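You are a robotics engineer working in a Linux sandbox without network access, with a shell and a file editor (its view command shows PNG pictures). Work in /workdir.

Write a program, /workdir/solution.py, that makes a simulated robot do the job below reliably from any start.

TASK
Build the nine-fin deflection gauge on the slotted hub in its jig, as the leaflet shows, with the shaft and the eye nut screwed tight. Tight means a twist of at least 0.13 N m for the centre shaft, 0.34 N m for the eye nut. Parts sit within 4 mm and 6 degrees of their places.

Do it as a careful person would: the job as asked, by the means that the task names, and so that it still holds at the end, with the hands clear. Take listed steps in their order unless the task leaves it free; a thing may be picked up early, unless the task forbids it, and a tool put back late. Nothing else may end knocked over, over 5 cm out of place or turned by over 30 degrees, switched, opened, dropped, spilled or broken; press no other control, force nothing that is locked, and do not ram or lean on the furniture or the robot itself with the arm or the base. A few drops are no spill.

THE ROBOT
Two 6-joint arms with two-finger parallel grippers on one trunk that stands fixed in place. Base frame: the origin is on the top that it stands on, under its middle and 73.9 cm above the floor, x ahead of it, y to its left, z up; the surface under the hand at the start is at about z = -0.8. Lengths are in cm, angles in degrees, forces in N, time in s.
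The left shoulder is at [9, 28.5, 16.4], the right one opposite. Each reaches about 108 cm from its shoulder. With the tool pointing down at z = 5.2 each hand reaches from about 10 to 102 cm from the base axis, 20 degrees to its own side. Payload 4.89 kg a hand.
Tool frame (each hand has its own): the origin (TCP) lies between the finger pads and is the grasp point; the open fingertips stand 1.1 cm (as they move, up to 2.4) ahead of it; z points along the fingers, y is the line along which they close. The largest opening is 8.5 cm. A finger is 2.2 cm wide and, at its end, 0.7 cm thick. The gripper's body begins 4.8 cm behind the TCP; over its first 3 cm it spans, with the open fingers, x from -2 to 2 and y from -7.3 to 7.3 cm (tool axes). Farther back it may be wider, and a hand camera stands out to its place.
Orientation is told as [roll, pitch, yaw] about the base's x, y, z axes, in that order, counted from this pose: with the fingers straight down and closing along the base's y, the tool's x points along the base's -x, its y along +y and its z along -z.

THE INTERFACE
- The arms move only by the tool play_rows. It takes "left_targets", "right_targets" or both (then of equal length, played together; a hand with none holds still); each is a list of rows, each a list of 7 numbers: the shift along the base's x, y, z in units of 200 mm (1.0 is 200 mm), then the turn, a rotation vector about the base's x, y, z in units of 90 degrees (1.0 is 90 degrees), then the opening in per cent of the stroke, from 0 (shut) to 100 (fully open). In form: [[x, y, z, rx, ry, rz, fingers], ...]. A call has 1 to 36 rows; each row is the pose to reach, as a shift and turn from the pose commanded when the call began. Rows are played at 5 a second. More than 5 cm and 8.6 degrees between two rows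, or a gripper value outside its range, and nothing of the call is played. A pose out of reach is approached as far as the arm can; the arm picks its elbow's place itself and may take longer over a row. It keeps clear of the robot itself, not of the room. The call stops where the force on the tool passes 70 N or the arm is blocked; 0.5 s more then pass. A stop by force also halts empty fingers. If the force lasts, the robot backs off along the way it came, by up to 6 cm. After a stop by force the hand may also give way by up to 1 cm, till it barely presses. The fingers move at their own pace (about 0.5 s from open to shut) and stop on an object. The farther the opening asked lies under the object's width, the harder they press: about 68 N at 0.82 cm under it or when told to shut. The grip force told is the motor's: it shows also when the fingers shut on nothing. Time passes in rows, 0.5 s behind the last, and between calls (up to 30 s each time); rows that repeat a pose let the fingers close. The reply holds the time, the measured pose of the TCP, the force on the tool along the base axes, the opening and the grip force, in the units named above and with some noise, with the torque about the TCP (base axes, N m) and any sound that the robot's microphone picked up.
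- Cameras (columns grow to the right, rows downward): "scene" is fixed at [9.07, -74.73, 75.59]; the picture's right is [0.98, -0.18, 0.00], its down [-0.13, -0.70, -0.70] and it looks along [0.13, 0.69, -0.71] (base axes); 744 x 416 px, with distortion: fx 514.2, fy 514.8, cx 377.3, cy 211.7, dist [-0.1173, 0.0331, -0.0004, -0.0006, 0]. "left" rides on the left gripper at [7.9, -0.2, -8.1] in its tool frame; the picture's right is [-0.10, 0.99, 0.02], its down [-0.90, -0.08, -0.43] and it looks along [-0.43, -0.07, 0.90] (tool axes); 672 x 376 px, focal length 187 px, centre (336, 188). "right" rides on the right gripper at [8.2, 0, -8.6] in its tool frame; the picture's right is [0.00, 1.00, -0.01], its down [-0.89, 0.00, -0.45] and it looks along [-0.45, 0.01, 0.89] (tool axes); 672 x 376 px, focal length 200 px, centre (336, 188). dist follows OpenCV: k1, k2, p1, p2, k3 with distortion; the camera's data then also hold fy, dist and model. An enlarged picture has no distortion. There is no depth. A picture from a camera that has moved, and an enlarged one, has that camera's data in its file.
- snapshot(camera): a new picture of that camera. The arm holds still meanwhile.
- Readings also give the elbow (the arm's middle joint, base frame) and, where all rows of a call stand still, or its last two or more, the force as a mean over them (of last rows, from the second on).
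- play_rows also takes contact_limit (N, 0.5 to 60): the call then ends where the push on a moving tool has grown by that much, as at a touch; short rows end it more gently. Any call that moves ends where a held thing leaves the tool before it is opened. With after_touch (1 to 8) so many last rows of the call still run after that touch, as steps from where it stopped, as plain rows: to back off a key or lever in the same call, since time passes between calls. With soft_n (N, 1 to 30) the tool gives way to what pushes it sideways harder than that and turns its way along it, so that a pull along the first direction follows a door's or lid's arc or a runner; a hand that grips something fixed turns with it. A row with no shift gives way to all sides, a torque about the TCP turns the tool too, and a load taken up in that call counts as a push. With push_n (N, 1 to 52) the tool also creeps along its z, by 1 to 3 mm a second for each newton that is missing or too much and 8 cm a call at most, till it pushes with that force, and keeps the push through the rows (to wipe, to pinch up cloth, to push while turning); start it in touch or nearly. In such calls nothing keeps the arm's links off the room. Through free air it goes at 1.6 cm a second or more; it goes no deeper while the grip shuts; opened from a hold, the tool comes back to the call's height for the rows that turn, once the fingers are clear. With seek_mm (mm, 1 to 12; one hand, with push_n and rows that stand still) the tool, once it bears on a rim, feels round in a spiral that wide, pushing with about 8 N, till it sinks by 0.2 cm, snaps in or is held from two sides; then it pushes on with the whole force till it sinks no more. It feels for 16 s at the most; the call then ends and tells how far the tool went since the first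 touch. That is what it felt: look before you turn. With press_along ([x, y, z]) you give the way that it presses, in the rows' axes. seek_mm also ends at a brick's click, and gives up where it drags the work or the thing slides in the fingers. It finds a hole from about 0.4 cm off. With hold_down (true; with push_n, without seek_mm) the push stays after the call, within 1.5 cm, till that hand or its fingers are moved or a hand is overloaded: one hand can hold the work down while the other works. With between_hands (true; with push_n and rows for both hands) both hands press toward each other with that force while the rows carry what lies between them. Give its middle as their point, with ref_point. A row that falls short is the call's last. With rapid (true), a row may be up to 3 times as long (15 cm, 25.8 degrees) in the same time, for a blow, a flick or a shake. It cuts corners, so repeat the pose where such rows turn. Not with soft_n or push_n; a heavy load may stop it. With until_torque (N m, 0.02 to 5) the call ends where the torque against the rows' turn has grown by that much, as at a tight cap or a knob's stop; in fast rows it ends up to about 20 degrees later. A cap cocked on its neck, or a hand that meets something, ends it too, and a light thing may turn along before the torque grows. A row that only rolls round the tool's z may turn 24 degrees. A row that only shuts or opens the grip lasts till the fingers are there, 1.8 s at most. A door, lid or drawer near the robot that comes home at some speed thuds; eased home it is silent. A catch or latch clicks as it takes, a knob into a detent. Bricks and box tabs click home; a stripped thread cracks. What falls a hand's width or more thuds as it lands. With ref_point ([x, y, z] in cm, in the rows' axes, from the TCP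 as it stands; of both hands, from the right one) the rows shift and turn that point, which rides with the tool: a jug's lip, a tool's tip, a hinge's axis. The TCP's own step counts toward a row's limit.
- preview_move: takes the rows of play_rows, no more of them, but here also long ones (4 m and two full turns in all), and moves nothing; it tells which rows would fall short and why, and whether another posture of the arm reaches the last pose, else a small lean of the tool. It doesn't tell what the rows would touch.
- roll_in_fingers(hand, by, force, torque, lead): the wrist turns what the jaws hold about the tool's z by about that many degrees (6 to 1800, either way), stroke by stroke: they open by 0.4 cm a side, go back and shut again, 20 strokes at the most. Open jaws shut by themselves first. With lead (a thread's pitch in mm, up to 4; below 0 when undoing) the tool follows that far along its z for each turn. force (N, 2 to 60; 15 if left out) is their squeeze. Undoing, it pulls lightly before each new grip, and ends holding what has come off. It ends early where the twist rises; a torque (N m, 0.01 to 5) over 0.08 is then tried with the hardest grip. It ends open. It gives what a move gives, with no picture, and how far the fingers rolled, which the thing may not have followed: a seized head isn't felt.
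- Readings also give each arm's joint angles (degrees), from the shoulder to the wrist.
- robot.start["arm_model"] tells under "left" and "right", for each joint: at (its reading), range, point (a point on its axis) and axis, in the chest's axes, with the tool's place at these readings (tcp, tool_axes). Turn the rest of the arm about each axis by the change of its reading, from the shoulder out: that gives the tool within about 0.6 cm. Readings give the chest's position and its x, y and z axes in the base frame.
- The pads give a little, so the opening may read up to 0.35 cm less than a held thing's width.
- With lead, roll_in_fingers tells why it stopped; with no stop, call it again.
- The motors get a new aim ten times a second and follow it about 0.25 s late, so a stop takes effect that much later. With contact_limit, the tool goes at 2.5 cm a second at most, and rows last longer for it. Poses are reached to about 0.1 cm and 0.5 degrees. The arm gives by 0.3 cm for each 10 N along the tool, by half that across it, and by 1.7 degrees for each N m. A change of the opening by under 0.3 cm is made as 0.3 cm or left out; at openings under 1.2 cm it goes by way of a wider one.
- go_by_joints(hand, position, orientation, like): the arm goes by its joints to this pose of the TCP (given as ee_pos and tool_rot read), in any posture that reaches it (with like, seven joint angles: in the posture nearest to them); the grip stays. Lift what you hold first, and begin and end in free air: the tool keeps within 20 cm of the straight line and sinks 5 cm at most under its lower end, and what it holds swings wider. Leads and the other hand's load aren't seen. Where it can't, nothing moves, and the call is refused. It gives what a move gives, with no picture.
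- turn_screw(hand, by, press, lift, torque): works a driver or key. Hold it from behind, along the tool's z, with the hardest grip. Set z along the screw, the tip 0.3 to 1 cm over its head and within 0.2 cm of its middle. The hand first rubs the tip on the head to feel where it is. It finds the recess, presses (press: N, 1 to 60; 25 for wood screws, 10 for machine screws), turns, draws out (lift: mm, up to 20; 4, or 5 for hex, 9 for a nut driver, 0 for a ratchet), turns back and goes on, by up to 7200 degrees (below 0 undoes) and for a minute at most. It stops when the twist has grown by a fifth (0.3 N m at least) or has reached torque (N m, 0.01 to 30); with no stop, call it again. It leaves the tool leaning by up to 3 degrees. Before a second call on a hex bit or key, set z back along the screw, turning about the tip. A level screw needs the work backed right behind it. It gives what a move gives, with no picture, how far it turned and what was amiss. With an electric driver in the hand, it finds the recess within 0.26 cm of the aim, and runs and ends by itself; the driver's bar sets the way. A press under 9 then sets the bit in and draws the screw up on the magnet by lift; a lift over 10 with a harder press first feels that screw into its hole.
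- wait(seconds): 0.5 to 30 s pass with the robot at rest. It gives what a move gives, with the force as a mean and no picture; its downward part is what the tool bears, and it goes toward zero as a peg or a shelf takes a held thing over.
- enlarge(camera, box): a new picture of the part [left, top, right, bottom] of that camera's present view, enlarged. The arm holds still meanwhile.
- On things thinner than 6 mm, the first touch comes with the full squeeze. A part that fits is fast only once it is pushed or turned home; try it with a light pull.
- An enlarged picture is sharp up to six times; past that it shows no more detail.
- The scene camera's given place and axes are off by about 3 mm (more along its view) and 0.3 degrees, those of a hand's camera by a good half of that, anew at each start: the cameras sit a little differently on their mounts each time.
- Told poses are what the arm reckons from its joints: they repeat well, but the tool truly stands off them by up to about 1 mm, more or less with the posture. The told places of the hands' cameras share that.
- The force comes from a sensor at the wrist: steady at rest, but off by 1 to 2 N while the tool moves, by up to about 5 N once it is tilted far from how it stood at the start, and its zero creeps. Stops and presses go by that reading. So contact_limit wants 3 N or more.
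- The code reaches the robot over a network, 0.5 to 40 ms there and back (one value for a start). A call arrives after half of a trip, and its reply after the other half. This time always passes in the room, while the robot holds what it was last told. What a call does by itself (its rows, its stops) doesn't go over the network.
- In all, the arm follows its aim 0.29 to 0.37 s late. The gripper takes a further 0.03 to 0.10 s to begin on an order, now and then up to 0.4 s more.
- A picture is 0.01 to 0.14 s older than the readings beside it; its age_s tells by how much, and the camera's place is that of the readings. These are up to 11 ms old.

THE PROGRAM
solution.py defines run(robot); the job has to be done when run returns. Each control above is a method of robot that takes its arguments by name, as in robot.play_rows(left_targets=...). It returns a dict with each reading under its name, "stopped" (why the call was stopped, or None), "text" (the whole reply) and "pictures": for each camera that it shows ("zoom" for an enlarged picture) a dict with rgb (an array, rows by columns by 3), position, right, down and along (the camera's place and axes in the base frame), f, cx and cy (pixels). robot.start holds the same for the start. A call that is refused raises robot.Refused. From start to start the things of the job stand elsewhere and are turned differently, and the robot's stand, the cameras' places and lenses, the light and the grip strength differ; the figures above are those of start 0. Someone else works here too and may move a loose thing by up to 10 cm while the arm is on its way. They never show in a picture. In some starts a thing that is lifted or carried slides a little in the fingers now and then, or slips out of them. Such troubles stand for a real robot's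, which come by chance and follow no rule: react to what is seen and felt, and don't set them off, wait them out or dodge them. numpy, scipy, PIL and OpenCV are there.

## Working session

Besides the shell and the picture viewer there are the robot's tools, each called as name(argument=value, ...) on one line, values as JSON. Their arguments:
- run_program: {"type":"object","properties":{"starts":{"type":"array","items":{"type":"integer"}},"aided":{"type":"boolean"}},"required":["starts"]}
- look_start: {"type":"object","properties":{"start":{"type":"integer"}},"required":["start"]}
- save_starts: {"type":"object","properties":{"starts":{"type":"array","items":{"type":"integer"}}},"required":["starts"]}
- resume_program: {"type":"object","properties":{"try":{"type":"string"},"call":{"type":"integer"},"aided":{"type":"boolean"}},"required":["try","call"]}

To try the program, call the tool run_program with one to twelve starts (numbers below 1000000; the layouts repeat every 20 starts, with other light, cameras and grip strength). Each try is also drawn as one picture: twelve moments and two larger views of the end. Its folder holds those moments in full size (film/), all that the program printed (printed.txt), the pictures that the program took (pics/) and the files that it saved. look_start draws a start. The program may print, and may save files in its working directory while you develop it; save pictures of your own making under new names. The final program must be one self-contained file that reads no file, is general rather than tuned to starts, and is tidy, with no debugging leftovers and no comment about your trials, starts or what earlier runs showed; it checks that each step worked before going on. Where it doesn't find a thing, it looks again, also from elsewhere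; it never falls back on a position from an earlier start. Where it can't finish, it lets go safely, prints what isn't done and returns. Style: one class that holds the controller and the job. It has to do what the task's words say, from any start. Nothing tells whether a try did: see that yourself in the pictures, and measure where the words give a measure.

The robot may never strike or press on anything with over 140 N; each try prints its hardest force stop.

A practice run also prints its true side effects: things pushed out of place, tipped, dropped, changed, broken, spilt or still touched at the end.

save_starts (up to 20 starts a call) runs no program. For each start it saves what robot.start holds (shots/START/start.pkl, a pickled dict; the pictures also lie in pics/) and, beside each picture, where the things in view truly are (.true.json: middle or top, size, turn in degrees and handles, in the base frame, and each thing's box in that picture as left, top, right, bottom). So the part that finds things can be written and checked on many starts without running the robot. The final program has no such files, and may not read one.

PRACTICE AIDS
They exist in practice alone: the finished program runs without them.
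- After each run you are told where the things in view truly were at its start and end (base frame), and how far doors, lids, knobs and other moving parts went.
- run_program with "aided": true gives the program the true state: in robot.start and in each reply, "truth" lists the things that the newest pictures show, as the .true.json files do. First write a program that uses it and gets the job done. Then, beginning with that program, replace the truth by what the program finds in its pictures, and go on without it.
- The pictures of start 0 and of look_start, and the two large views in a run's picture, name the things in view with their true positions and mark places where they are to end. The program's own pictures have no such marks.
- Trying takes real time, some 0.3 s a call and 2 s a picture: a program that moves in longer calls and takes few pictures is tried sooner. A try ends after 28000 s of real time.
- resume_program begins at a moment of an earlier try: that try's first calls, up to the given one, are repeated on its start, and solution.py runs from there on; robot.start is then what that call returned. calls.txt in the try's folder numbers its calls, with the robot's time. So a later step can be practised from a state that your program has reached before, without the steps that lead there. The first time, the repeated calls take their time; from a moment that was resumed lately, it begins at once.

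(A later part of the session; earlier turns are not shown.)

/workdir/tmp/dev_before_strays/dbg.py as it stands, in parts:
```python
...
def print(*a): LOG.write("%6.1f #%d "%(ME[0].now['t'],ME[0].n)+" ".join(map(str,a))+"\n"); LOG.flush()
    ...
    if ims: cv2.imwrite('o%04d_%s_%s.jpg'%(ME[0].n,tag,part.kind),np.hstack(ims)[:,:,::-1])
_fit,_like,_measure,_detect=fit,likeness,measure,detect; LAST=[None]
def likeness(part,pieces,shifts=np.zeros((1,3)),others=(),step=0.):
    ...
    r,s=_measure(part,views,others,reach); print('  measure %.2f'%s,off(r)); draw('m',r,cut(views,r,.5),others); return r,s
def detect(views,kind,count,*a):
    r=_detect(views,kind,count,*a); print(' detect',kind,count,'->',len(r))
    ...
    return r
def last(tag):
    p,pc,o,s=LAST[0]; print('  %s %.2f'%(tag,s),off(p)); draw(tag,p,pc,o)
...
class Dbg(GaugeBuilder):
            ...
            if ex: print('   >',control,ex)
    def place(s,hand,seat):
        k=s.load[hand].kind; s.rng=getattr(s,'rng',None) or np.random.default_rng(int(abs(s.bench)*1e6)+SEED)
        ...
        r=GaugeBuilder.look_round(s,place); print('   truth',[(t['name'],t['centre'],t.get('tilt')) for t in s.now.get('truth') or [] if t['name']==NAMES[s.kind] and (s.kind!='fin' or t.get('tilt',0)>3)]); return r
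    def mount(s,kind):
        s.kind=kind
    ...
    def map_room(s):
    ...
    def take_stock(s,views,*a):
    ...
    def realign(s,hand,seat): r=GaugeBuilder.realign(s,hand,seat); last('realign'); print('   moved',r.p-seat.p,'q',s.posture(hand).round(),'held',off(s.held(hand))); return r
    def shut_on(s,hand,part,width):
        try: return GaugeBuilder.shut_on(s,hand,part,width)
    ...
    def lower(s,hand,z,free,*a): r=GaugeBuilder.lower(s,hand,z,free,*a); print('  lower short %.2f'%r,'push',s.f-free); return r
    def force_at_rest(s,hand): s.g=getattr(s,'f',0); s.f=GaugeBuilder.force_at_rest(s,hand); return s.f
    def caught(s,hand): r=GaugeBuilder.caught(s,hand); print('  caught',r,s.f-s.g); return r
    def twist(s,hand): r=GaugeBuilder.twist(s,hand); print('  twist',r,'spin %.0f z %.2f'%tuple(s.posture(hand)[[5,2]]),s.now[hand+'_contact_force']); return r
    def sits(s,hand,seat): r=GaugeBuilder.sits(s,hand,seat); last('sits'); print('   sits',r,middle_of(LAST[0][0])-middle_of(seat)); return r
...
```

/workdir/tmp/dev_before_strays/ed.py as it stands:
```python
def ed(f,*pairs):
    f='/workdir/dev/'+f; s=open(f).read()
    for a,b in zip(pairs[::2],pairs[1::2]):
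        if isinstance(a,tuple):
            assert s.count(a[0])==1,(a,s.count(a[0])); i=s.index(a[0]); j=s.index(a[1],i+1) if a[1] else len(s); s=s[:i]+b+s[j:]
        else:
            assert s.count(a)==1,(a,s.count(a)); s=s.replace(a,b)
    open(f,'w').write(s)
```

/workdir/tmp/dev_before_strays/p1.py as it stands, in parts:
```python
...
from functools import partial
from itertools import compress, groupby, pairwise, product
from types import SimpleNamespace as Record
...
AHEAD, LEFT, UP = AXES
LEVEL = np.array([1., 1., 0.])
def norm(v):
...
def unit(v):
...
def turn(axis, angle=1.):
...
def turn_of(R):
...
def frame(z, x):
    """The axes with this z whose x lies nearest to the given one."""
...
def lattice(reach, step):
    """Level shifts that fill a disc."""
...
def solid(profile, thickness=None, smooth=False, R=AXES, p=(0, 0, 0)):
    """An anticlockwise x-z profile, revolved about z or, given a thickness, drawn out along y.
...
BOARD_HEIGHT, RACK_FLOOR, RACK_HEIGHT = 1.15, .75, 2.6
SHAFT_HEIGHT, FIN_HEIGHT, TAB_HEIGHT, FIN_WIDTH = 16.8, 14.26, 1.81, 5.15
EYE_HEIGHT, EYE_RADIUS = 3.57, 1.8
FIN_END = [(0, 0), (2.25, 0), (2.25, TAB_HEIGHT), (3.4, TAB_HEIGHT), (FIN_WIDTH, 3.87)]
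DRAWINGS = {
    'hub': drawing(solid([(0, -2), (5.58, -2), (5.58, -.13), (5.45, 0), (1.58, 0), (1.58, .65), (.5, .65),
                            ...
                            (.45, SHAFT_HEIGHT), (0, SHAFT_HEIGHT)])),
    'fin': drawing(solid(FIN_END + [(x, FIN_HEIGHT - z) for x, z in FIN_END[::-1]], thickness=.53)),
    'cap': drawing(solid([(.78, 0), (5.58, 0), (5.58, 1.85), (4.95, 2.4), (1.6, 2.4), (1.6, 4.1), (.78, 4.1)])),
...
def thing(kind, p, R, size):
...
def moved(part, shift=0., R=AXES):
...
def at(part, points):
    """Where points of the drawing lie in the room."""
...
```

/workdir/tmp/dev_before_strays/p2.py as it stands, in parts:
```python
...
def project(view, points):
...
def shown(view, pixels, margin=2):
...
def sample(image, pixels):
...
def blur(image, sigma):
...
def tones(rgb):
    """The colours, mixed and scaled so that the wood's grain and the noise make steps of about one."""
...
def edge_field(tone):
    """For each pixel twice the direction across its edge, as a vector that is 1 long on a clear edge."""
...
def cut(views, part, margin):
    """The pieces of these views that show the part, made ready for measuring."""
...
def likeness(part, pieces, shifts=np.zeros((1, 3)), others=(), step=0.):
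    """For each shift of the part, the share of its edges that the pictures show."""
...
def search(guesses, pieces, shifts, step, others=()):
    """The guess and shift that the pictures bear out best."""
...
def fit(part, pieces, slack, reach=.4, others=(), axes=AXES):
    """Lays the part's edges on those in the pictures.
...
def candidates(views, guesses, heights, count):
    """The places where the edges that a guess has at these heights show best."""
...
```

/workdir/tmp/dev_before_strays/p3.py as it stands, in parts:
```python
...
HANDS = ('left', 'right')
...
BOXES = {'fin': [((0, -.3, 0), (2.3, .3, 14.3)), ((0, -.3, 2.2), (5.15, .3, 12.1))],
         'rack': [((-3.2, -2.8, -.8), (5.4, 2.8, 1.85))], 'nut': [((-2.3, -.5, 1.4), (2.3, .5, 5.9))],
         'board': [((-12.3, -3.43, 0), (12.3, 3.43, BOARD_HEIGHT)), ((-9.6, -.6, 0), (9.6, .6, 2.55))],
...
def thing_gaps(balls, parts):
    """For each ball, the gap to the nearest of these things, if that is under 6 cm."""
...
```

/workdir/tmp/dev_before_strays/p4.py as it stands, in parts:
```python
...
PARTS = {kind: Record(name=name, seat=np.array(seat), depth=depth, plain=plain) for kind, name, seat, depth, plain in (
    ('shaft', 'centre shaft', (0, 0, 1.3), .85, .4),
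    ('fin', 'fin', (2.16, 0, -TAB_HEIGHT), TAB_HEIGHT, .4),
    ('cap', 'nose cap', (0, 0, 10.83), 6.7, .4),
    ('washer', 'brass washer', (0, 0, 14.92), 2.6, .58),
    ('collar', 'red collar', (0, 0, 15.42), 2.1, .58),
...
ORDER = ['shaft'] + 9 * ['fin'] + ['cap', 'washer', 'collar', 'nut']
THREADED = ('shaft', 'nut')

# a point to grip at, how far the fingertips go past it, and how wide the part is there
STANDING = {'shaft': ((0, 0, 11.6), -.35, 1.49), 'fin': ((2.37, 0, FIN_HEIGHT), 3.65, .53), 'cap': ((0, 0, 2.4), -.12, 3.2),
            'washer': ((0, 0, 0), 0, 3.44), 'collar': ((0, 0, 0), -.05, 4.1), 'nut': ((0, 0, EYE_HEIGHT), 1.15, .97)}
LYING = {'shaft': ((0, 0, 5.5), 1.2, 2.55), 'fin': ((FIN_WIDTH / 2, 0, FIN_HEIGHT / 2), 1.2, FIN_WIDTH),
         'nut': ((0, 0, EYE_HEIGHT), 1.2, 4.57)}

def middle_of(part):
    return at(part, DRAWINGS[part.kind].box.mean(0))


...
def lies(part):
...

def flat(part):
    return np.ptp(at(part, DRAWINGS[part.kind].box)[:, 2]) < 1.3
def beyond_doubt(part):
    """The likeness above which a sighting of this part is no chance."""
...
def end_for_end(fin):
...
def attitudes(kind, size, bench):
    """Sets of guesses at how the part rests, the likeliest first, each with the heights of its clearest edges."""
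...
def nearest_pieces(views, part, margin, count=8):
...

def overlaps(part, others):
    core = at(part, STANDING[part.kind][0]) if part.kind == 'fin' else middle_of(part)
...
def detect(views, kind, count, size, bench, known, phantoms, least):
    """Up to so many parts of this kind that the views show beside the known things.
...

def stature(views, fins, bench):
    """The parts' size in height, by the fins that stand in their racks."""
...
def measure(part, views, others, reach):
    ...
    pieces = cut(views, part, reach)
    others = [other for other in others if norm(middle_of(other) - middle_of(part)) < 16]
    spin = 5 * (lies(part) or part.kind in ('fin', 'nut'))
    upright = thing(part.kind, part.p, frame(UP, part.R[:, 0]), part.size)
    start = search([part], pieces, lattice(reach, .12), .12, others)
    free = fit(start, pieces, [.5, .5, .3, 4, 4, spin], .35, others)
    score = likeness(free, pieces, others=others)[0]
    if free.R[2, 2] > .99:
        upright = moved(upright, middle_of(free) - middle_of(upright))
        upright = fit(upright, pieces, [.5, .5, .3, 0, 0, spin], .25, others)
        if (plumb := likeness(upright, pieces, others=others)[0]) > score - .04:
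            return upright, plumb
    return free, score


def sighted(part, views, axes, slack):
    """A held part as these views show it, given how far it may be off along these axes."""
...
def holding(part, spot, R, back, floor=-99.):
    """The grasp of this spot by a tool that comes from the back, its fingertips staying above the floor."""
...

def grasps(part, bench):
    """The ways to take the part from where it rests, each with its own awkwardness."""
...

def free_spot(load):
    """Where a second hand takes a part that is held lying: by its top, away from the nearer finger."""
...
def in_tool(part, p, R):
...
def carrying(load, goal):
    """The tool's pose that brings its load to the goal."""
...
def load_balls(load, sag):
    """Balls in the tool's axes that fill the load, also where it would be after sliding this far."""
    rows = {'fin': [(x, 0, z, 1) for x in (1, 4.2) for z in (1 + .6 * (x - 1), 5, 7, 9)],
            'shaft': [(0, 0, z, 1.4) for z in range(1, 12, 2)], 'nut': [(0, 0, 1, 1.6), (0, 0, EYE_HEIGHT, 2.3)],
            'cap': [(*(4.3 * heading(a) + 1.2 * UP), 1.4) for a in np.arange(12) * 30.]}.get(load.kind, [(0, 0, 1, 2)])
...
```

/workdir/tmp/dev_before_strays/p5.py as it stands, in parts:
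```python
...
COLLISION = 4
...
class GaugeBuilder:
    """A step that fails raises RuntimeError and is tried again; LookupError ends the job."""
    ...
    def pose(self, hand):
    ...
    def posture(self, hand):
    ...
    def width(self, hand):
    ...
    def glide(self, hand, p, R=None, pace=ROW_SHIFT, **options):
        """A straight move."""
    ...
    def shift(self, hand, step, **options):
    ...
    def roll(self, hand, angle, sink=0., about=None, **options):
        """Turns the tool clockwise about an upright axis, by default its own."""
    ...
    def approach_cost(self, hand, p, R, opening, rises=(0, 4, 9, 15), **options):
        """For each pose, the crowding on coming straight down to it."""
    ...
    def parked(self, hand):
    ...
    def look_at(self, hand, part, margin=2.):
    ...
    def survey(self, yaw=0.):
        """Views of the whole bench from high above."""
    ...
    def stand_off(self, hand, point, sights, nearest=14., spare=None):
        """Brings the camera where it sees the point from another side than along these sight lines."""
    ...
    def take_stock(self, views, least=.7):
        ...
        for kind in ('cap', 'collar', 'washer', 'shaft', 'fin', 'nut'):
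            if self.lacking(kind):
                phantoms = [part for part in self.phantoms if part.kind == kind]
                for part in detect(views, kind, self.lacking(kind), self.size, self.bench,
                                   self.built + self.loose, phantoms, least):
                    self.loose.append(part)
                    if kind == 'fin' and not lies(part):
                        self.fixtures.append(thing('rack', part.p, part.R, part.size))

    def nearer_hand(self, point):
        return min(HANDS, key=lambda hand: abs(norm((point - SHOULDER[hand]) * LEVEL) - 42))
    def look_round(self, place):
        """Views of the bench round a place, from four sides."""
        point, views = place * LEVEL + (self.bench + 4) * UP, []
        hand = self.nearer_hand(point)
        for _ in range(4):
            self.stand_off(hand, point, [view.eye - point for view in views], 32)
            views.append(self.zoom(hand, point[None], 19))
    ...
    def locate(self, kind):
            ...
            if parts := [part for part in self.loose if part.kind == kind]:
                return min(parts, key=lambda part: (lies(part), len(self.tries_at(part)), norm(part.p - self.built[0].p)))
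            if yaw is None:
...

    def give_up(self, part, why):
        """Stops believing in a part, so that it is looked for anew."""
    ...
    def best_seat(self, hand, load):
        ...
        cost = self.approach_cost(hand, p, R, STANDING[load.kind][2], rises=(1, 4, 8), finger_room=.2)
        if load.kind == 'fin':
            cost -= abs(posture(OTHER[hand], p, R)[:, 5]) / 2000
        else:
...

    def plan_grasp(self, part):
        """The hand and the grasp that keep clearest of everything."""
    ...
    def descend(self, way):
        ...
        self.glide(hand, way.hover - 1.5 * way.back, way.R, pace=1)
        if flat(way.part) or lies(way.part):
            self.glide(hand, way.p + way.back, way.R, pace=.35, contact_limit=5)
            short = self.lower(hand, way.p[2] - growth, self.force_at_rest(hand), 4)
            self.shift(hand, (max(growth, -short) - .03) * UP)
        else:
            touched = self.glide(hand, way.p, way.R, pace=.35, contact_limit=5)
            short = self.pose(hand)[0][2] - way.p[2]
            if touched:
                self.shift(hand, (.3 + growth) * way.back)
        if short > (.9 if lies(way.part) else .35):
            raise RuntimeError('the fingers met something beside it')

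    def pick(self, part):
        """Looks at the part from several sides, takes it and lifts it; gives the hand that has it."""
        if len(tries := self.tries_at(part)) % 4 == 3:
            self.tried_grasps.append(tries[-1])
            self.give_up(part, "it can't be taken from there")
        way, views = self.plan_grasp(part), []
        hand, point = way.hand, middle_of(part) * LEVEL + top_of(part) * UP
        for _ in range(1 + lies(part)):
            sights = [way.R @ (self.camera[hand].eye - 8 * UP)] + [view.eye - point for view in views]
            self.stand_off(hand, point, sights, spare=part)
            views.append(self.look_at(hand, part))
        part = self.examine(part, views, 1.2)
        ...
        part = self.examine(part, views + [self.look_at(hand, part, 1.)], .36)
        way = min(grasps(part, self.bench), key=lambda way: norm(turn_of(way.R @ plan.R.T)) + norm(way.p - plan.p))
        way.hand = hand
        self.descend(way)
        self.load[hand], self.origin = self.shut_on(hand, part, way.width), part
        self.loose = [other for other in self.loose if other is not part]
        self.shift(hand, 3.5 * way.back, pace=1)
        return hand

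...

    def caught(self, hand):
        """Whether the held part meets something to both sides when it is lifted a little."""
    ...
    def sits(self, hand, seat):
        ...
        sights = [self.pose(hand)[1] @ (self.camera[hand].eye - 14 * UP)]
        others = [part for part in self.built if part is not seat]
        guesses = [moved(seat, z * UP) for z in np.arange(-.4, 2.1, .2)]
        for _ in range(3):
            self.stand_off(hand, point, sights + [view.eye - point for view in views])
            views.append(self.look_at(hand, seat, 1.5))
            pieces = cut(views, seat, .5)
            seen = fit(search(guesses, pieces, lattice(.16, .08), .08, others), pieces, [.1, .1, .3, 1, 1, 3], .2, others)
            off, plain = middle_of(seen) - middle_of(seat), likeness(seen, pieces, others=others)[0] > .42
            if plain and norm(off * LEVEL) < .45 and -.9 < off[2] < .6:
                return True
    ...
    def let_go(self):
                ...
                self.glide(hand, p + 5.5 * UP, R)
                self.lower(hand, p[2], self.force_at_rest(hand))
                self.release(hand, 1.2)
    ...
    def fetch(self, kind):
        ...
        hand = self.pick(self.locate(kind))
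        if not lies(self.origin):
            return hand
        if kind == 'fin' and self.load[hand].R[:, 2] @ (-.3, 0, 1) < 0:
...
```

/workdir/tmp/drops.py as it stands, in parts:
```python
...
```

```bash
cd /workdir && cat > tmp/e1.py <<'E'
exec(open('/workdir/dev/ed.py').read())
ed('p1.py',"pairwise, product","pairwise, permutations, product",
"DRAWINGS = {","FIN_PROFILE = FIN_END + [(x, FIN_HEIGHT - z) for x, z in FIN_END[::-1]]\nDRAWINGS = {",
"solid(FIN_END + [(x, FIN_HEIGHT - z) for x, z in FIN_END[::-1]], thickness=.53)","solid(FIN_PROFILE, thickness=.53)")
ed('p3.py',"""'rack': [((-3.2, -2.8, -.8), (5.4, 2.8, 1.85))], 'nut': [((-2.3, -.5, 1.4), (2.3, .5, 5.9))],""",
"""'rack': [((-3.2, -2.8, -.8), (5.4, 2.8, 0)), ((-2.1, -2.15, -.8), (4.35, 2.15, 1.85))],
         'nut': [((-2.3, -.5, 1.4), (2.3, .5, 5.9))],""")
s=open('/workdir/dev/p2.py').read().rstrip()+'''


# ---------------------------------------------------------------- searching for a fin that has fallen

def metal_edges(view):
    """The view with its straight lines, and with those edges that border on something less brown than the bench."""
    red, _, blue = cv2.split(np.log(blur(view.rgb.astype(np.float32), .8) + 3))
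    grey = cv2.morphologyEx(np.uint8(red - blue < np.median(red - blue) - .2), cv2.MORPH_OPEN, np.ones((5, 5)))
    field = edge_field(tones(view.rgb)) * (cv2.dilate(grey, None, iterations=4) * view.unblocked)[..., None]
    lines = cv2.createLineSegmentDetector().detect(np.uint8(blue * 45))[0]
    lines = np.reshape([] if lines is None else lines, (-1, 2, 2))
    lines = lines[norm(lines[:, 1] - lines[:, 0]) > 28]
    return Record(**vars(view), field=blur(field, 1.5), faces=blur(grey * (1 - norm(field)), 1.5),
                  rays=np.dstack([(lines - view.centre) / view.f, np.ones(lines.shape[:2])]) @ view.axes.T)


def edge_support(views, starts, ends, count):
    """How well the views show straight edges between these points, each tried at so many places."""
    total, seen, shares = 0, 1, (np.arange(count, dtype=np.float32)[:, None] + .5) / count
    for view in views:
        a, b = project(view, starts), project(view, ends)
        pixels, along = a[..., None, :] + shares * (b - a)[..., None, :], unit(b - a)
        found, dx, dy = sample(view.field, pixels).mean(-2), along[..., 0], along[..., 1]
        total = total - found[..., 0] * (dx * dx - dy * dy) - found[..., 1] * 2 * dx * dy
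        seen = seen + shown(view, pixels).mean(-1)
    return total / seen


def face_support(views, points):
    """How well the views show plain metal at these rows of points."""
    pixels = [project(view, points) for view in views]
    return (sum(sample(view.faces, spots).mean(-1) for view, spots in zip(views, pixels))
            / (1 + sum(shown(view, spots).mean(-1) for view, spots in zip(views, pixels))))


def straight_edges(views, bench, known):
    """The ends of the clearest straight edges in the room that belong to no known thing."""
    edges, best = [], []
    for one, two in permutations(views, 2):
        normals = np.cross(two.rays[:, 0], two.rays[:, 1])
        depths = (normals @ (two.eye - one.eye))[:, None, None] / np.einsum('mj,nkj->mnk', normals, one.rays)
        ends = (one.eye + one.rays * depths[..., None]).reshape(-1, 2, 3)
        height, length = ends[..., 2] - bench, norm(ends[:, 1] - ends[:, 0])
        edges.append(ends[((height > -.2) & (height < 22)).all(1) & (length > 3.5) & (length < 17.5)])
    edges = np.concatenate(edges)
    edges = edges[thing_gaps(np.c_[edges.mean(1), np.zeros(len(edges))], known) > .15][:30000]
    scores = edge_support(views, edges[:, 0], edges[:, 1], 10) if len(edges) else np.zeros(1)
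    while len(best) < 300 and scores.max() > .2:
        a, b = edges[scores.argmax()]
        best.append((a, b))
        scores[(norm(np.cross(edges - a, unit(b - a))).max(1) < .8) & (norm(edges.mean(1) - (a + b) / 2) < 8)] = 0
    return best


def fallen_fins(views, size, bench, known):
    """Guesses at fins in any attitude, the best first: each is swung round an edge that may be a long side of it."""
    views, guesses = [metal_edges(view) for view in views], []
    rim = np.array([(x, 0, z) for x, z in FIN_PROFILE]) * size
    for a, b in straight_edges(views, bench, known):
        R, anchors = frame(b - a, UP + .01) @ turn(UP, np.arange(0., 360, 6)), []
        for x, _, z in rim[[0, len(FIN_END) - 1]]:
            play = max(rim[-1, 2] - 2 * z - norm(b - a), 0) / 2 + .4
            anchors += [(x, 0, rim[-1, 2] / 2 + slide) for slide in np.arange(-play, play, .3)]
        p = (a + b) / 2 - np.array(anchors) @ R.mT
        corners = p[:, :, None] + (rim @ R.mT)[:, None]
        scores = (edge_support(views, corners, np.roll(corners, -1, 2), 3).mean(2) * (corners[..., 2].min(2) > bench - .5)
                  * np.sqrt(face_support(views, .7 * corners + .3 * corners.mean(2, keepdims=True))))
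        swing, anchor = np.unravel_index(scores.argmax(), scores.shape)
        guesses.append((scores.max(), thing('fin', p[swing, anchor], R[swing], size)))
    return [fin for _, fin in sorted(guesses, key=lambda pair: -pair[0])]
'''
open('/workdir/dev/p2.py','w').write(s)

ed('p4.py',
("LYING = {'shaft'","\n\ndef middle_of"),
'''LYING = {'shaft': [((0, 0, z), .8, 2.55) for z in (5.5, 8, 2.5)],
         'fin': [((FIN_WIDTH / 2, 0, z), .3, FIN_WIDTH) for z in (7.13, 5, 9.26)] + [((1.12, 0, .7), .3, 2.25)],
         'nut': [((0, 0, EYE_HEIGHT), .8, 4.57)]}
''',
("def overlaps(part, others):","def stature"),
'''def neighbours(part, others):
    return [other for other in others if norm(middle_of(other) - middle_of(part)) < 16]


def overlaps(part, others):
    """Whether the part would share its room with one of the others, or hover over a small one."""
    core = middle_of(part)
    if part.kind in ('fin', 'nut'):
        core = at(part, STANDING[part.kind][0])
    if any(flat(other) and other.kind != 'fin' and norm((other.p - core) * (1, 1, .4)) < 1.8 for other in others):
        return True
    if part.kind == 'fin':
        return thing_gaps(np.array([[*core, 1 * (part.R[2, 2] > .995)], [*middle_of(part), .1]]), others).min() < 0
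    return thing_gaps(np.r_[core, 0], others) < 0


def seen_on(seat, views, others):
    """The part as the views show it on or just over this seat, perhaps leaning, and its likeness there."""
    pieces, others = cut(views, seat, .5), neighbours(seat, others)
    guesses = [moved(seat, z * UP) for z in np.arange(-.4, 2.1, .2)]
    guesses += [moved(seat, R=turn(seat.R[:, 0], lean)) for lean in np.arange(-3, 3.1, .75) if seat.kind == 'fin']
    seen = fit(search(guesses, pieces, lattice(.16, .08), .08, others), pieces, [.1, .1, .3, 1, 1, 3], .2, others)
    return seen, likeness(seen, pieces, others=others)[0]


def sightings(views, kind, size, bench, known, seats):
    """Batches of parts that the views may show, each with its likeness; the usual attitudes come first."""
    def refined(guesses, slack, reach, others=()):
        for guess in [guess for guess in guesses if not overlaps(guess, known)][:24]:
            pieces, near = nearest_pieces(views, guess, .5), neighbours(guess, others)
            part = fit(guess, pieces, slack, reach, near)
            yield end_for_end(part) if kind == 'fin' and part.R[2, 2] < 0 else part, likeness(part, pieces, others=near)[0]

    close = kind == 'fin' and len(views) == ALL_ROUND
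    if close:
        yield [seen_on(seat, views, known) for seat in seats if not overlaps(seat, known)]
        yield refined(fallen_fins(views, size, bench, known), [.5, .5, .5, 6, 6, 6], .5, known)
    for guesses, heights in attitudes(kind, size, bench):
        yield refined(candidates(views, guesses, heights, 6 + 2 * ORDER.count(kind)), [.5, .5, .2, 0, 0, 5 * (kind in LYING)], .3)


def likeliest(batches, count, phantoms, least):
    """Up to so many of the sighted parts.

    least is the share of a likeness beyond doubt that will do; each false sighting at a place counts against it.
    """
    scored, found = [], []
    for batch in batches:
        scored += [(score / beyond_doubt(part) - .15 * sum(overlaps(part, [old]) for old in phantoms if old.kind == part.kind), part)
                   for part, score in batch]
        found, sure = [], 0
        for score, part in sorted(scored, key=lambda pair: -pair[0]):
            if score > least and len(found) < count and not overlaps(part, found):
                found.append(part)
                sure += score > 1
        if sure == count:
            break
    return found


''',
"    others = [other for other in others if norm(middle_of(other) - middle_of(part)) < 16]\n","    others = neighbours(part, others)\n",
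"THREADED = ('shaft', 'nut')\n","THREADED = ('shaft', 'nut')\nALL_ROUND = 5\n",
("def grasps(part, bench):","def free_spot"),
'''def holds(part):
    """Where the part can be taken: the part, the spot and its rank, the side to come from and the camera's side."""
    if not lies(part):
        yield part, STANDING[part.kind], 0, part.R[:, 2], part.R[:, 0]
    elif part.kind == 'fin':
        for fin in (part, end_for_end(part)):
            upper_edge = [((FIN_WIDTH * (fin.R[2, 0] > 0), 0, z), 1.6, .53) for z in (7.13, 5)]
            for side, spots in zip(fin.R.T, (upper_edge, LYING['fin'])):
                yield from ((fin, spot, rank, side * np.sign(side[2]), -fin.R[:, 2])
                            for rank, spot in enumerate(spots) if abs(side[2]) > .4)
    else:
        across = part.R[:, 0] if part.kind == 'nut' and abs(part.R[2, 0]) > .1 else unit(np.cross(UP, part.R[:, 2]))
        yield from ((part, spot, rank, unit(UP - across * across[2]), -part.R[:, 2]) for rank, spot in enumerate(LYING[part.kind]))


def grasps(part, bench):
    """The ways to take the part from where it rests, each with its own awkwardness.

    A lying part is taken so that its top stays free for the other hand.
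    """
    tilts, yaws = (0, 10, 20, 30), {0: 0, 180: .3} if part.kind in ('fin', 'nut') else dict.fromkeys(range(0, 360, 10), 0)
    if lies(part):
        tilts, yaws = {'nut': ((0, 10, 20, 30, 42), {0: 0, 15: .2, -15: .2, 30: .7, -30: .7, 180: 2, 152: 2.7, -152: 2.7}),
                       'shaft': ((0, 10, 20, 35, 50), {0: 0, 180: 2}), 'fin': ((0, 20, 35, 50), {0: 0, 180: .3})}[part.kind]
    ways = []
    for (taken, spot, rank, back, ahead), yaw, tilt in product(holds(part), yaws, tilts + tuple(-tilt for tilt in tilts[1:])):
        way = holding(taken, spot, turn(back, yaw) @ frame(-back, ahead) @ turn(LEFT, tilt), back, bench)
        way.cost = .3 * rank + yaws[yaw] + abs(tilt) / 40 + (tilt / max(tilts)) ** 2
        over_top = max(-way.R[:, 2] @ taken.R[:, 2], 0) * lies(part)
        if over_top < (.1 if part.kind == 'fin' else .4):
            way.cost += 6 * over_top
            way.opening -= .7 * (lies(part) and part.kind != 'nut')
            ways.append(way)
    return ways


''',
"{'fin': [(x, 0, z, 1) for x in (1, 4.2) for z in (1 + .6 * (x - 1), 5, 7, 9)],\n            'shaft': [(0, 0, z, 1.4) for z in range(1, 12, 2)],",
"{'fin': [(x, 0, z, 1) for x, end, count in ((1, .8, 6), (4.2, 3.3, 4)) for z in np.linspace(end, FIN_HEIGHT - end, count)],\n            'shaft': [(0, 0, z, 1.4) for z in range(1, 16, 2)],",
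)
E
python tmp/e1.py; cat tmp/t21.py; cat tmp/t22.py; ls runs | tr '\n' ' '; du -sh runs; df -h . | tail -1
```

```text
exec(open('/workdir/dev/t.py').read())
import pickle,glob
def stock(f):
    a,b,s=pickle.load(open(f,'rb'))
    def un(d):
        v=Record(**d); v.rgb=cv2.imdecode(v.rgb,1); v.unblocked=unblocked(v); return v
    return [un(d) for d in a],[un(d) for d in b],Record(**s)
if __name__=='__main__':
    vs,ov,s=stock('/workdir/runs/017_start103/stock0089.pkl')
    save('a.png',grid([v.rgb for v in vs[:12]],3,.7))
exec(open('/workdir/dev/t.py').read())
import pickle
class K(GaugeBuilder):
    def __init__(s,d,n):
        vars(s).update(pickle.load(open(f'/workdir/runs/{d}/state{n:04d}.pkl','rb'))); z=np.load(f'/workdir/runs/{d}/room.npz'); s.room=Record(floor=z['floor'],distance=z['distance'].astype(np.float32))
        s.P={h:tuple(a[0] for a in poses(h,PARKED[None])) for h in HANDS}
    def pose(s,h): return s.P[h]
    def width(s,h): return s.opening[h]
    def play(s,h,p,R,**o):
        q=posture(h,p,R); b=arm_balls(h,q,s.opening[h])[0]; o=s.arm(OTHER[h])
        D=norm(b[:,:,None,:3]-o[:,:3])-b[:,:,None,3]-o[:,3]; i=np.unravel_index(D.argmin(),D.shape)
        print('   ',h,'rows',len(p),'top %.0f'%p[:,2].max(),'gap %.1f'%D.min(),[int(k) for k in i],'crowd %.2f'%s.crowding(h,q,s.opening[h],beside=o).max(),'end',q[-1].round()); s.P[h]=p[-1],R[-1]
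if __name__=='__main__':
  for P in ([0.,10,72,0,0,0],):
    PARKED=np.array(P); print(P)
    k=K('017_start107',397); part=[p for p in k.loose if p.kind=='collar'][0]; w=k.plan_grasp(part); print(w.hand,w.cost)
    k.opening[w.hand]=w.opening; k.go(w.hand,w.hover,w.R); k.load[w.hand]=in_tool(part,w.p,w.R); seat=k.best_seat(w.hand,k.load[w.hand])[1]; p,R=carrying(k.load[w.hand],seat); k.go(w.hand,p+4*UP,R)
    import glob; n=sorted(int(f[-8:-4]) for f in glob.glob('/workdir/runs/017_start109/state*.pkl') if int(f[-8:-4])<317)[-1]
    k=K('017_start109',n); part=[p for p in k.loose if p.kind=='fin'][0]; w=k.plan_grasp(part); print(w.hand,w.cost)
    k.opening[w.hand]=w.opening; k.go(w.hand,w.hover,w.R); k.load[w.hand]=in_tool(part,w.p,w.R); k.loose=[p for p in k.loose if p is not part]; seat=k.best_seat(w.hand,k.load[w.hand])[1]; p,R=carrying(k.load[w.hand],seat); k.go(w.hand,p+5.5*UP,R)
    for hub in ((27,13,6),(24,15,6)):
      k.P={h:tuple(a[0] for a in poses(h,PARKED[None])) for h in HANDS}; hub=np.array(hub,float); az=posture('right',hub,FINGERS_DOWN)[0]; k.opening['right']=8.5; k.load=dict.fromkeys(HANDS); k.loose=[];k.built=[];k.racks=[]; k.room=room_map([],0,[])
      for yaw,d,t in CALIBRATION[3:]:
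        R=downward(az+yaw,t); k.go('right',hub-d*R[:,2],R)
002_start3 003_start3 005_start3 006_start0 006_start9 007_start3 008_start10 008_start11 008_start13 008_start19 008_start24 008_start7 009_start11 010_start11 011_start11 012_start100 012_start101 012_start102 012_start103 012_start104 012_start105 012_start106 012_start107 012_start108 012_start109 014_start100 014_start105 015_start101 015_start110 015_start111 015_start113 016_start101 016_start110 016_start113 017_start100 017_start102 017_start103 017_start104 017_start105 017_start106 017_start107 017_start108 017_start109 018_start100 018_start102 018_start103 018_start105 018_start107 018_start108 018_start109 018_start112 018_start114 018_start115 019_start103 019_start105 019_start111 019_start113 019_start114 019_start115 019_start116 019_start117 019_start118 019_start119 020_start120 020_start121 020_start122 020_start123 020_start124 020_start126 020_start127 020_start128 021_start127 022_start120 022_start121 022_start123 022_start129 022_start130 022_start132 022_start135 022_start137 023_start300 023_start301 023_start302 023_start303 023_start304 023_start305 023_start306 023_start307 023_start308 023_start309 024_start301 024_start303 024_start305 025_start141 025_start142 025_start144 025_start145 025_start147 025_start148 025_start150 025_start152 025_start154 025_start156 025_start158 025_start159 8.8G	runs
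/dev/vda        252G   11G   71G  13% /
```

```bash
cd /workdir && cat > tmp/e2.py <<'E'
exec(open('/workdir/dev/ed.py').read())
ed('p5.py',
("            if self.lacking(kind):\n","    def nearer_hand"),
'''            if self.lacking(kind):
                batches = sightings(views, kind, self.size, self.bench, self.built + self.loose, self.free_seats(kind))
                for part in likeliest(batches, self.lacking(kind), self.phantoms, least):
                    self.loose.append(part)
                    if kind == 'fin' and upright(part) and part.p[2] < self.bench + RACK_HEIGHT / 2:
                        self.fixtures.append(thing('rack', part.p, frame(UP, part.R[:, 0]), part.size))

''',
'''from four sides."""''','''from all sides."""''',
"        for _ in range(4):\n            self.stand_off","        for _ in range(ALL_ROUND):\n            self.stand_off",
("                return min(parts, key=lambda part: (lies(part)","    def give_up"),
'''                return min(parts, key=self.precedence)
            if yaw is None:
                raise LookupError(f"the {PARTS[kind].name} isn't to be seen")
            self.take_stock(self.survey(yaw))
            self.map_room()

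    def precedence(self, part):
        """A fallen part goes first where the fingers get at it freely, and otherwise last."""
        tries = len(self.tries_at(part))
        if part.kind == 'fin' and not upright(part):
            tries += -1.5 if any(way.crowding < 1.3 for way in self.grasps_in_reach(part)) else 5
        return tries, norm(part.p - self.built[0].p)

    def tries_at(self, part):
        return [way for way in self.tried_grasps if way.part.kind == part.kind and norm(middle_of(way.part) - middle_of(part)) < 2]

''',
'''        if load.kind == 'fin':
            cost -= abs''','''        if load.kind == 'fin':
            cost += [COLLISION * overlaps(seat, self.loose) for seat in seats] - abs''',
("    def plan_grasp(self, part):","    def shut_on"),
'''    def grasps_in_reach(self, part):
        for hand in HANDS:
            for opening, (*ways,) in groupby(grasps(part, self.bench), lambda way: way.opening):
                p, R = np.array([way.p for way in ways]), np.array([way.R for way in ways])
                for way, q, crowding in zip(ways, posture(hand, p, R), self.approach_cost(hand, p, R, opening, spare=part)):
                    way.hand, way.crowding = hand, crowding
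                    way.cost += crowding + abs(q[5]) / 1500 + (q[1] / 110) ** 2
                    if crowding < COLLISION:
                        yield way

    def plan_grasp(self, part):
        """The hand and the grasp that keep clearest of everything and differ from those that failed."""
        ways, resting = list(self.grasps_in_reach(part)), {hand: self.parked(hand) for hand in HANDS}
        if not ways:
            self.give_up(part, 'neither hand can get at it')
        for way in ways:
            way.cost += .1 * resting[way.hand] + sum(.3 + 2 * np.exp(-difference(old, way) ** 2)
                                                     for old in self.tries_at(part) if old.hand == way.hand)
            if part.kind == 'fin' and not lies(part):
                way.cost += self.best_seat(way.hand, in_tool(part, way.p, way.R))[0]
        return min(ways, key=lambda way: way.cost)

''',
("        if flat(way.part) or lies(way.part):","    def pick"),
'''        if flat(way.part) or lies(way.part):
            self.glide(hand, way.p + way.back, way.R, pace=.35, contact_limit=5)
            short = self.lower(hand, way.p - growth * way.back, self.force_at_rest(hand), 4, way.back)
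            self.shift(hand, (max(growth, -short * (not lies(way.part))) - .03) * way.back)
        else:
            touched = self.glide(hand, way.p, way.R, pace=.35, contact_limit=5)
            short = (self.pose(hand)[0] - way.p) @ way.back
            if touched:
                self.shift(hand, (.3 + growth) * way.back)
        if short > (.5 if way.part.kind in THREADED and lies(way.part) else .35):
            raise RuntimeError('the fingers met something beside it')

    def draw_out(self, hand, back):
        """Raises a part that was lying, first moving it out from under whatever overhangs it."""
        self.shift(hand, 1.2 * back, pace=.4, contact_limit=12)
        (p, R), steps = self.pose(hand), lattice(7.5, 1.5)
        paths = np.array([steps / 3, steps / 1.5] + [steps + rise * UP for rise in (0, 1.5, 3, 4.5, 6, 8, 11, 15)])
        q = posture(hand, (p + paths).reshape(-1, 3), R)
        cost = self.crowding(hand, q, self.width(hand), load_balls(self.load[hand], 0)).reshape(len(paths), -1)
        for step in (steps[(cost.max(0) + cost.mean(0) + norm(steps) / 20).argmin()], 2.5 * UP):
            self.shift(hand, step, pace=.5, contact_limit=12)

''',
"key=lambda way: norm(turn_of(way.R @ plan.R.T)) + norm(way.p - plan.p))","key=lambda way: difference(way, plan) + way.cost / 100)",
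"self.shut_on(hand, part, way.width), part\n        self.loose","self.shut_on(hand, way.part, way.width), way.part\n        self.loose",
"        self.shift(hand, 3.5 * way.back, pace=1)\n","        if lies(part):\n            self.draw_out(hand, way.back)\n        else:\n            self.shift(hand, 3.5 * way.back, pace=1)\n",
("    def caught(self, hand):","    def place"),
'''    def lower(self, hand, goal, free, limit=7, back=UP):
        """Goes down till the load bears; tells how far short of the goal that is."""
        self.shift(hand, ((goal - self.pose(hand)[0]) @ back - .45) * back, pace=.28, contact_limit=limit)
        push = self.force_at_rest(hand) - free
        self.shift(hand, np.clip(push * (.015, .015, .03), -.3, .6))
        return (self.pose(hand)[0] - goal) @ back

    def insert(self, hand, seat, depth):
        """Lowers the held part into its seat, feeling round for it if it stops high.

        As the part may have slid in the fingers, the rim's height is then felt beside the seat.
        """
        p, R = carrying(self.load[hand], seat)
        free, rim, lift = self.force_at_rest(hand), depth, min(depth, TAB_HEIGHT * self.size[2]) + .3
        for offset in (0, .7 * seat.R[:, 1], *sorted(lattice(.45, .2), key=norm)):
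            self.glide(hand, (p + offset) * LEVEL + self.pose(hand)[0][2] * UP, R)
            short = self.lower(hand, p, free)
            if short < .25:
                return
            if short < rim - min(.45, depth / 2):
                self.lower(hand, p, free, 12)
                return
            self.shift(hand, lift * UP, pace=1)
            rim, lift = short, .25
        raise RuntimeError("it doesn't go into its seat")

''',
("        others = [part for part in self.built if part is not seat]\n","            if plain and norm"),
'''        for _ in range(3):
            self.stand_off(hand, point, sights + [view.eye - point for view in views])
            views.append(self.look_at(hand, seat, 1.5))
            seen, score = seen_on(seat, views, [part for part in self.built if part is not seat])
            off, plain = middle_of(seen) - middle_of(seat), score > .42
''',
"self.lower(hand, p[2], self.force_at_rest(hand))","self.lower(hand, p, self.force_at_rest(hand))",
('''        if not lies(self.origin):
            return hand''',"    def mount"),'''        return self.hand_over(hand) if lies(self.origin) else hand

''')
ed('p4.py',"def flat(part):","def upright(part):\n    return part.R[2, 2] > .997\n\n\ndef flat(part):",
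"1 * (part.R[2, 2] > .995)","upright(part)",
"def free_spot(load):",'''def difference(way, other):
    """How unlike two grasps are; from about 1 on they have little in common."""
    return np.hypot(norm(turn_of(way.R @ other.R.T)) / 25, norm(way.p - other.p) / 3)


def free_spot(load):''',
('''    upright = thing(part.kind, part.p, frame''',"def sighted"),
'''    start = search([part], pieces, lattice(reach, .12), .12, others)
    free = fit(start, pieces, [.5, .5, .3, 4, 4, spin], .35, others)
    score = likeness(free, pieces, others=others)[0]
    if free.R[2, 2] > .99:
        plumb = thing(part.kind, part.p, frame(UP, part.R[:, 0]), part.size)
        plumb = fit(moved(plumb, middle_of(free) - middle_of(plumb)), pieces, [.5, .5, .3, 0, 0, spin], .25, others)
        if (plumb_score := likeness(plumb, pieces, others=others)[0]) > score - .04:
            return plumb, plumb_score
    return free, score


''')
ed('p1.py',"compress, groupby","groupby")
ed('dbg.py',"_fit,_like,_measure,_detect=fit,likeness,measure,detect","_fit,_like,_measure,_detect=fit,likeness,measure,likeliest",
("def detect(views,kind,count,*a):","def last(tag)"),
'''def likeliest(batches,count,*a):
    S=[]
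    def spy():
        for b in batches: b=list(b); S.extend(b); yield b
    r=_detect(spy(),count,*a); print(' detect',S and S[0][0].kind,count,'->',len(r),'best left %.2f'%max([s for p,s in S if not overlaps(p,r)]+[0]))
    for p in r: print('    %.2f'%[s for q,s in S if q is p][0],off(p))
    return r
''',
("    def caught(s,hand)","    def twist"),"")
E
python tmp/e2.py; cat > tmp/t47.py <<'E'
exec(open('/workdir/tmp/drops.py').read())
half=int(sys.argv[1]); out={}
for i,(f,new,stray) in enumerate(drops()):
    if i%2!=half: continue
    vs,_,s=stock(f); vs=vs[:ALL_ROUND]; t0=time.time(); k=GaugeBuilder.__new__(GaugeBuilder); vars(k).update(vars(s)); known=s.built+s.loose
    B=[list(b) for b in sightings(vs,'fin',s.size,s.bench,known,k.free_seats('fin'))]
    err=lambda p:min(norm(middle_of(p)-t['centre']) for t in s.truth)
    txt=' '.join('[%.2f/%.2f]'%(max([sc for p,sc in b if err(p)<.6]+[0]),max([sc for p,sc in b if err(p)>1.5]+[0])) for b in B)
    F=likeliest(B,k.lacking('fin'),[],.92); out[i]=(F,B)
    print(i,'%.0fs'%(time.time()-t0),'lack',k.lacking('fin'),txt,' '.join('(err %.2f tilt %.0f z %.1f)'%(err(p),np.degrees(np.arccos(min(p.R[2,2],1))),middle_of(p)[2]) for p in F),flush=True)
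pickle.dump(out,open('/workdir/tmp/found%d.pkl'%half,'wb'))
E
export OMP_NUM_THREADS=1; (timeout 570 python tmp/t47.py 0 > tmp/o0.txt 2>&1 &  timeout 570 python tmp/t47.py 1 > tmp/o1.txt 2>&1; wait); cat tmp/o0.txt tmp/o1.txt | sort -n
```

```text
0 26s lack 1 [0.00/0.14] [0.82/0.41] [0.00/0.18] [0.68/0.45] (err 0.10 tilt 90 z 0.5)
1 25s lack 2 [0.00/0.10] [0.87/0.57] [0.00/0.25] [0.82/0.47] (err 0.09 tilt 88 z 0.6) (err 0.07 tilt 90 z 0.5)
2 28s lack 3 [0.00/0.17] [0.81/0.42] [0.00/0.19] [0.71/0.49] (err 0.28 tilt 0 z 7.1) (err 0.10 tilt 77 z 2.3) (err 0.07 tilt 90 z 0.4)
3 26s lack 4 [0.00/0.16] [0.81/0.33] [0.00/0.19] [0.68/0.47] (err 0.04 tilt 89 z 0.5) (err 0.04 tilt 77 z 2.3) (err 0.22 tilt 90 z 1.0) (err 0.52 tilt 90 z -0.0)
4 28s lack 1 [0.00/0.08] [0.78/0.57] [0.00/0.29] [0.00/0.55] (err 0.30 tilt 0 z 6.9)
5 27s lack 2 [0.00/0.11] [0.83/0.57] [0.00/0.36] [0.00/0.55] (err 0.12 tilt 4 z 7.1) (err 0.16 tilt 0 z 7.1)
6 28s lack 3 [0.00/0.08] [0.89/0.55] [0.00/0.30] [0.88/0.53] (err 0.06 tilt 90 z -0.5) (err 0.10 tilt 89 z -0.5) (err 27.43 tilt 25 z 5.3)
7 27s lack 4 [0.00/0.10] [0.89/0.50] [0.00/0.37] [0.87/0.54] (err 0.19 tilt 86 z 0.1) (err 0.11 tilt 89 z -0.6) (err 0.16 tilt 89 z -0.4) (err 23.35 tilt 24 z 4.8)
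8 27s lack 5 [0.00/0.09] [0.87/0.62] [0.00/0.21] [0.83/0.54] (err 0.35 tilt 90 z 1.1) (err 0.13 tilt 90 z -0.5) (err 0.10 tilt 88 z -0.0) (err 0.13 tilt 90 z -0.5)
9 24s lack 1 [0.00/0.08] [0.81/0.53] [0.00/0.21] [0.81/0.47] (err 0.08 tilt 90 z 0.2)
10 28s lack 2 [0.00/0.18] [0.89/0.42] [0.00/0.21] [0.87/0.53] (err 0.07 tilt 86 z 0.7) (err 0.09 tilt 90 z 0.1)
11 28s lack 3 [0.00/0.06] [0.86/0.65] [0.00/0.30] [0.77/0.50] (err 0.14 tilt 87 z 0.8) (err 0.11 tilt 90 z 0.7) (err 0.25 tilt 90 z 0.3)
12 27s lack 4 [0.00/0.24] [0.83/0.53] [0.63/0.22] [0.83/0.47] (err 0.05 tilt 90 z 0.1) (err 0.18 tilt 89 z 0.9) (err 0.90 tilt 85 z 1.6) (err 0.15 tilt 86 z 0.6)
13 23s lack 2 [0.00/0.09] [0.89/0.52] [0.00/0.33] [0.79/0.50] (err 0.20 tilt 86 z 1.0) (err 24.08 tilt 23 z 5.1)
14 30s lack 1 [0.00/0.13] [0.90/0.54] [0.00/0.33] [0.90/0.55] (err 0.11 tilt 0 z 8.5)
15 29s lack 2 [0.00/0.07] [0.89/0.64] [0.00/0.21] [0.88/0.55] (err 0.12 tilt 89 z 0.9) (err 0.12 tilt 90 z -0.3)
16 30s lack 3 [0.00/0.10] [0.88/0.55] [0.00/0.26] [0.86/0.55] (err 0.11 tilt 89 z 0.9) (err 0.11 tilt 90 z 0.2) (err 0.81 tilt 79 z 1.6)
17 29s lack 4 [0.00/0.12] [0.89/0.56] [0.00/0.29] [0.76/0.54] (err 0.09 tilt 0 z 8.5) (err 0.15 tilt 90 z 0.9) (err 0.10 tilt 86 z 0.6)
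18 29s lack 5 [0.58/0.15] [0.85/0.32] [0.00/0.25] [0.83/0.54] (err 0.06 tilt 0 z 12.6) (err 0.12 tilt 89 z 0.9) (err 0.08 tilt 85 z 0.6) (err 0.94 tilt 83 z 1.7)
19 27s lack 1 [0.00/0.09] [0.80/0.44] [0.00/0.20] [0.00/0.55] (err 0.18 tilt 0 z 7.2)
20 26s lack 2 [0.00/0.08] [0.75/0.42] [0.00/0.21] [0.49/0.46] (err 0.20 tilt 0 z 7.2) (err 0.03 tilt 84 z 1.4)
21 27s lack 3 [0.48/0.08] [0.75/0.45] [0.00/0.29] [0.49/0.44] (err 0.03 tilt 0 z 10.6) (err 0.05 tilt 84 z 1.4) (err 14.58 tilt 31 z 6.7)
22 27s lack 1 [0.00/0.13] [0.88/0.55] [0.00/0.14] [0.88/0.50] (err 0.72 tilt 1 z 6.2)
23 27s lack 2 [0.00/0.08] [0.89/0.51] [0.00/0.28] [0.86/0.49] (err 0.09 tilt 0 z 7.0) (err 0.42 tilt 0 z 7.3)
24 28s lack 3 [0.00/0.08] [0.90/0.54] [0.00/0.23] [0.90/0.56] (err 1.02 tilt 11 z 7.0) (err 0.07 tilt 89 z -0.6) (err 0.11 tilt 89 z 2.0)
25 26s lack 4 [0.00/0.14] [0.91/0.52] [0.00/0.22] [0.89/0.53] (err 0.06 tilt 79 z 0.6) (err 0.07 tilt 89 z -0.6) (err 1.08 tilt 90 z -0.5) (err 1.11 tilt 11 z 7.8)
26 27s lack 5 [0.00/0.10] [0.88/0.48] [0.00/0.28] [0.84/0.55] (err 0.07 tilt 80 z 0.5) (err 0.11 tilt 89 z 2.0) (err 0.06 tilt 90 z -0.0) (err 0.09 tilt 88 z -0.4)
27 27s lack 6 [0.60/0.09] [0.89/0.58] [0.00/0.24] [0.81/0.49] (err 0.14 tilt 0 z 10.6) (err 0.09 tilt 80 z 0.6) (err 0.08 tilt 89 z 2.0) (err 0.08 tilt 90 z -0.2) (err 0.12 tilt 88 z -0.3) (err 0.06 tilt 90 z -0.6)
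28 25s lack 1 [0.00/0.09] [0.88/0.52] [0.00/0.30] [0.88/0.54] (err 0.13 tilt 88 z 0.4)
29 27s lack 2 [0.00/0.22] [0.88/0.47] [0.50/0.30] [0.86/0.57] (err 0.10 tilt 5 z 6.8) (err 0.23 tilt 87 z 0.4)
30 26s lack 1 [0.00/0.09] [0.88/0.62] [0.00/0.15] [0.87/0.61] (err 3.93 tilt 25 z 5.2)
31 24s lack 2 [0.00/0.17] [0.90/0.55] [0.00/0.23] [0.89/0.48] (err 0.25 tilt 0 z 7.2) (err 0.17 tilt 90 z -0.1)
32 23s lack 3 [0.00/0.05] [0.85/0.44] [0.00/0.31] [0.84/0.65] (err 0.13 tilt 90 z -0.2) (err 0.05 tilt 89 z 0.3) (err 26.42 tilt 26 z 7.5)
33 25s lack 4 [0.00/0.34] [0.80/0.60] [0.00/0.23] [0.80/0.49] (err 0.18 tilt 90 z -0.1) (err 0.10 tilt 89 z 0.3) (err 0.13 tilt 89 z 1.9)
34 25s lack 5 [0.00/0.27] [0.79/0.47] [0.70/0.09] [0.78/0.50] (err 0.09 tilt 0 z 7.1) (err 0.10 tilt 90 z 0.3)
35 24s lack 1 [0.61/0.07] [0.61/0.54] [0.00/0.22] [0.00/0.50] (err 0.10 tilt 0 z 11.7)
36 27s lack 1 [0.00/0.08] [0.84/0.46] [0.00/0.24] [0.72/0.52] (err 0.82 tilt 1 z 7.4)
37 26s lack 2 [0.00/0.11] [0.88/0.46] [0.00/0.26] [0.87/0.53] (err 0.70 tilt 7 z 6.8) (err 0.11 tilt 90 z -0.5)
38 29s lack 3 [0.00/0.47] [0.82/0.38] [0.00/0.27] [0.74/0.51] (err 0.09 tilt 12 z 6.8) (err 0.18 tilt 88 z -0.0) (err 5.80 tilt 1 z 10.2)
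```

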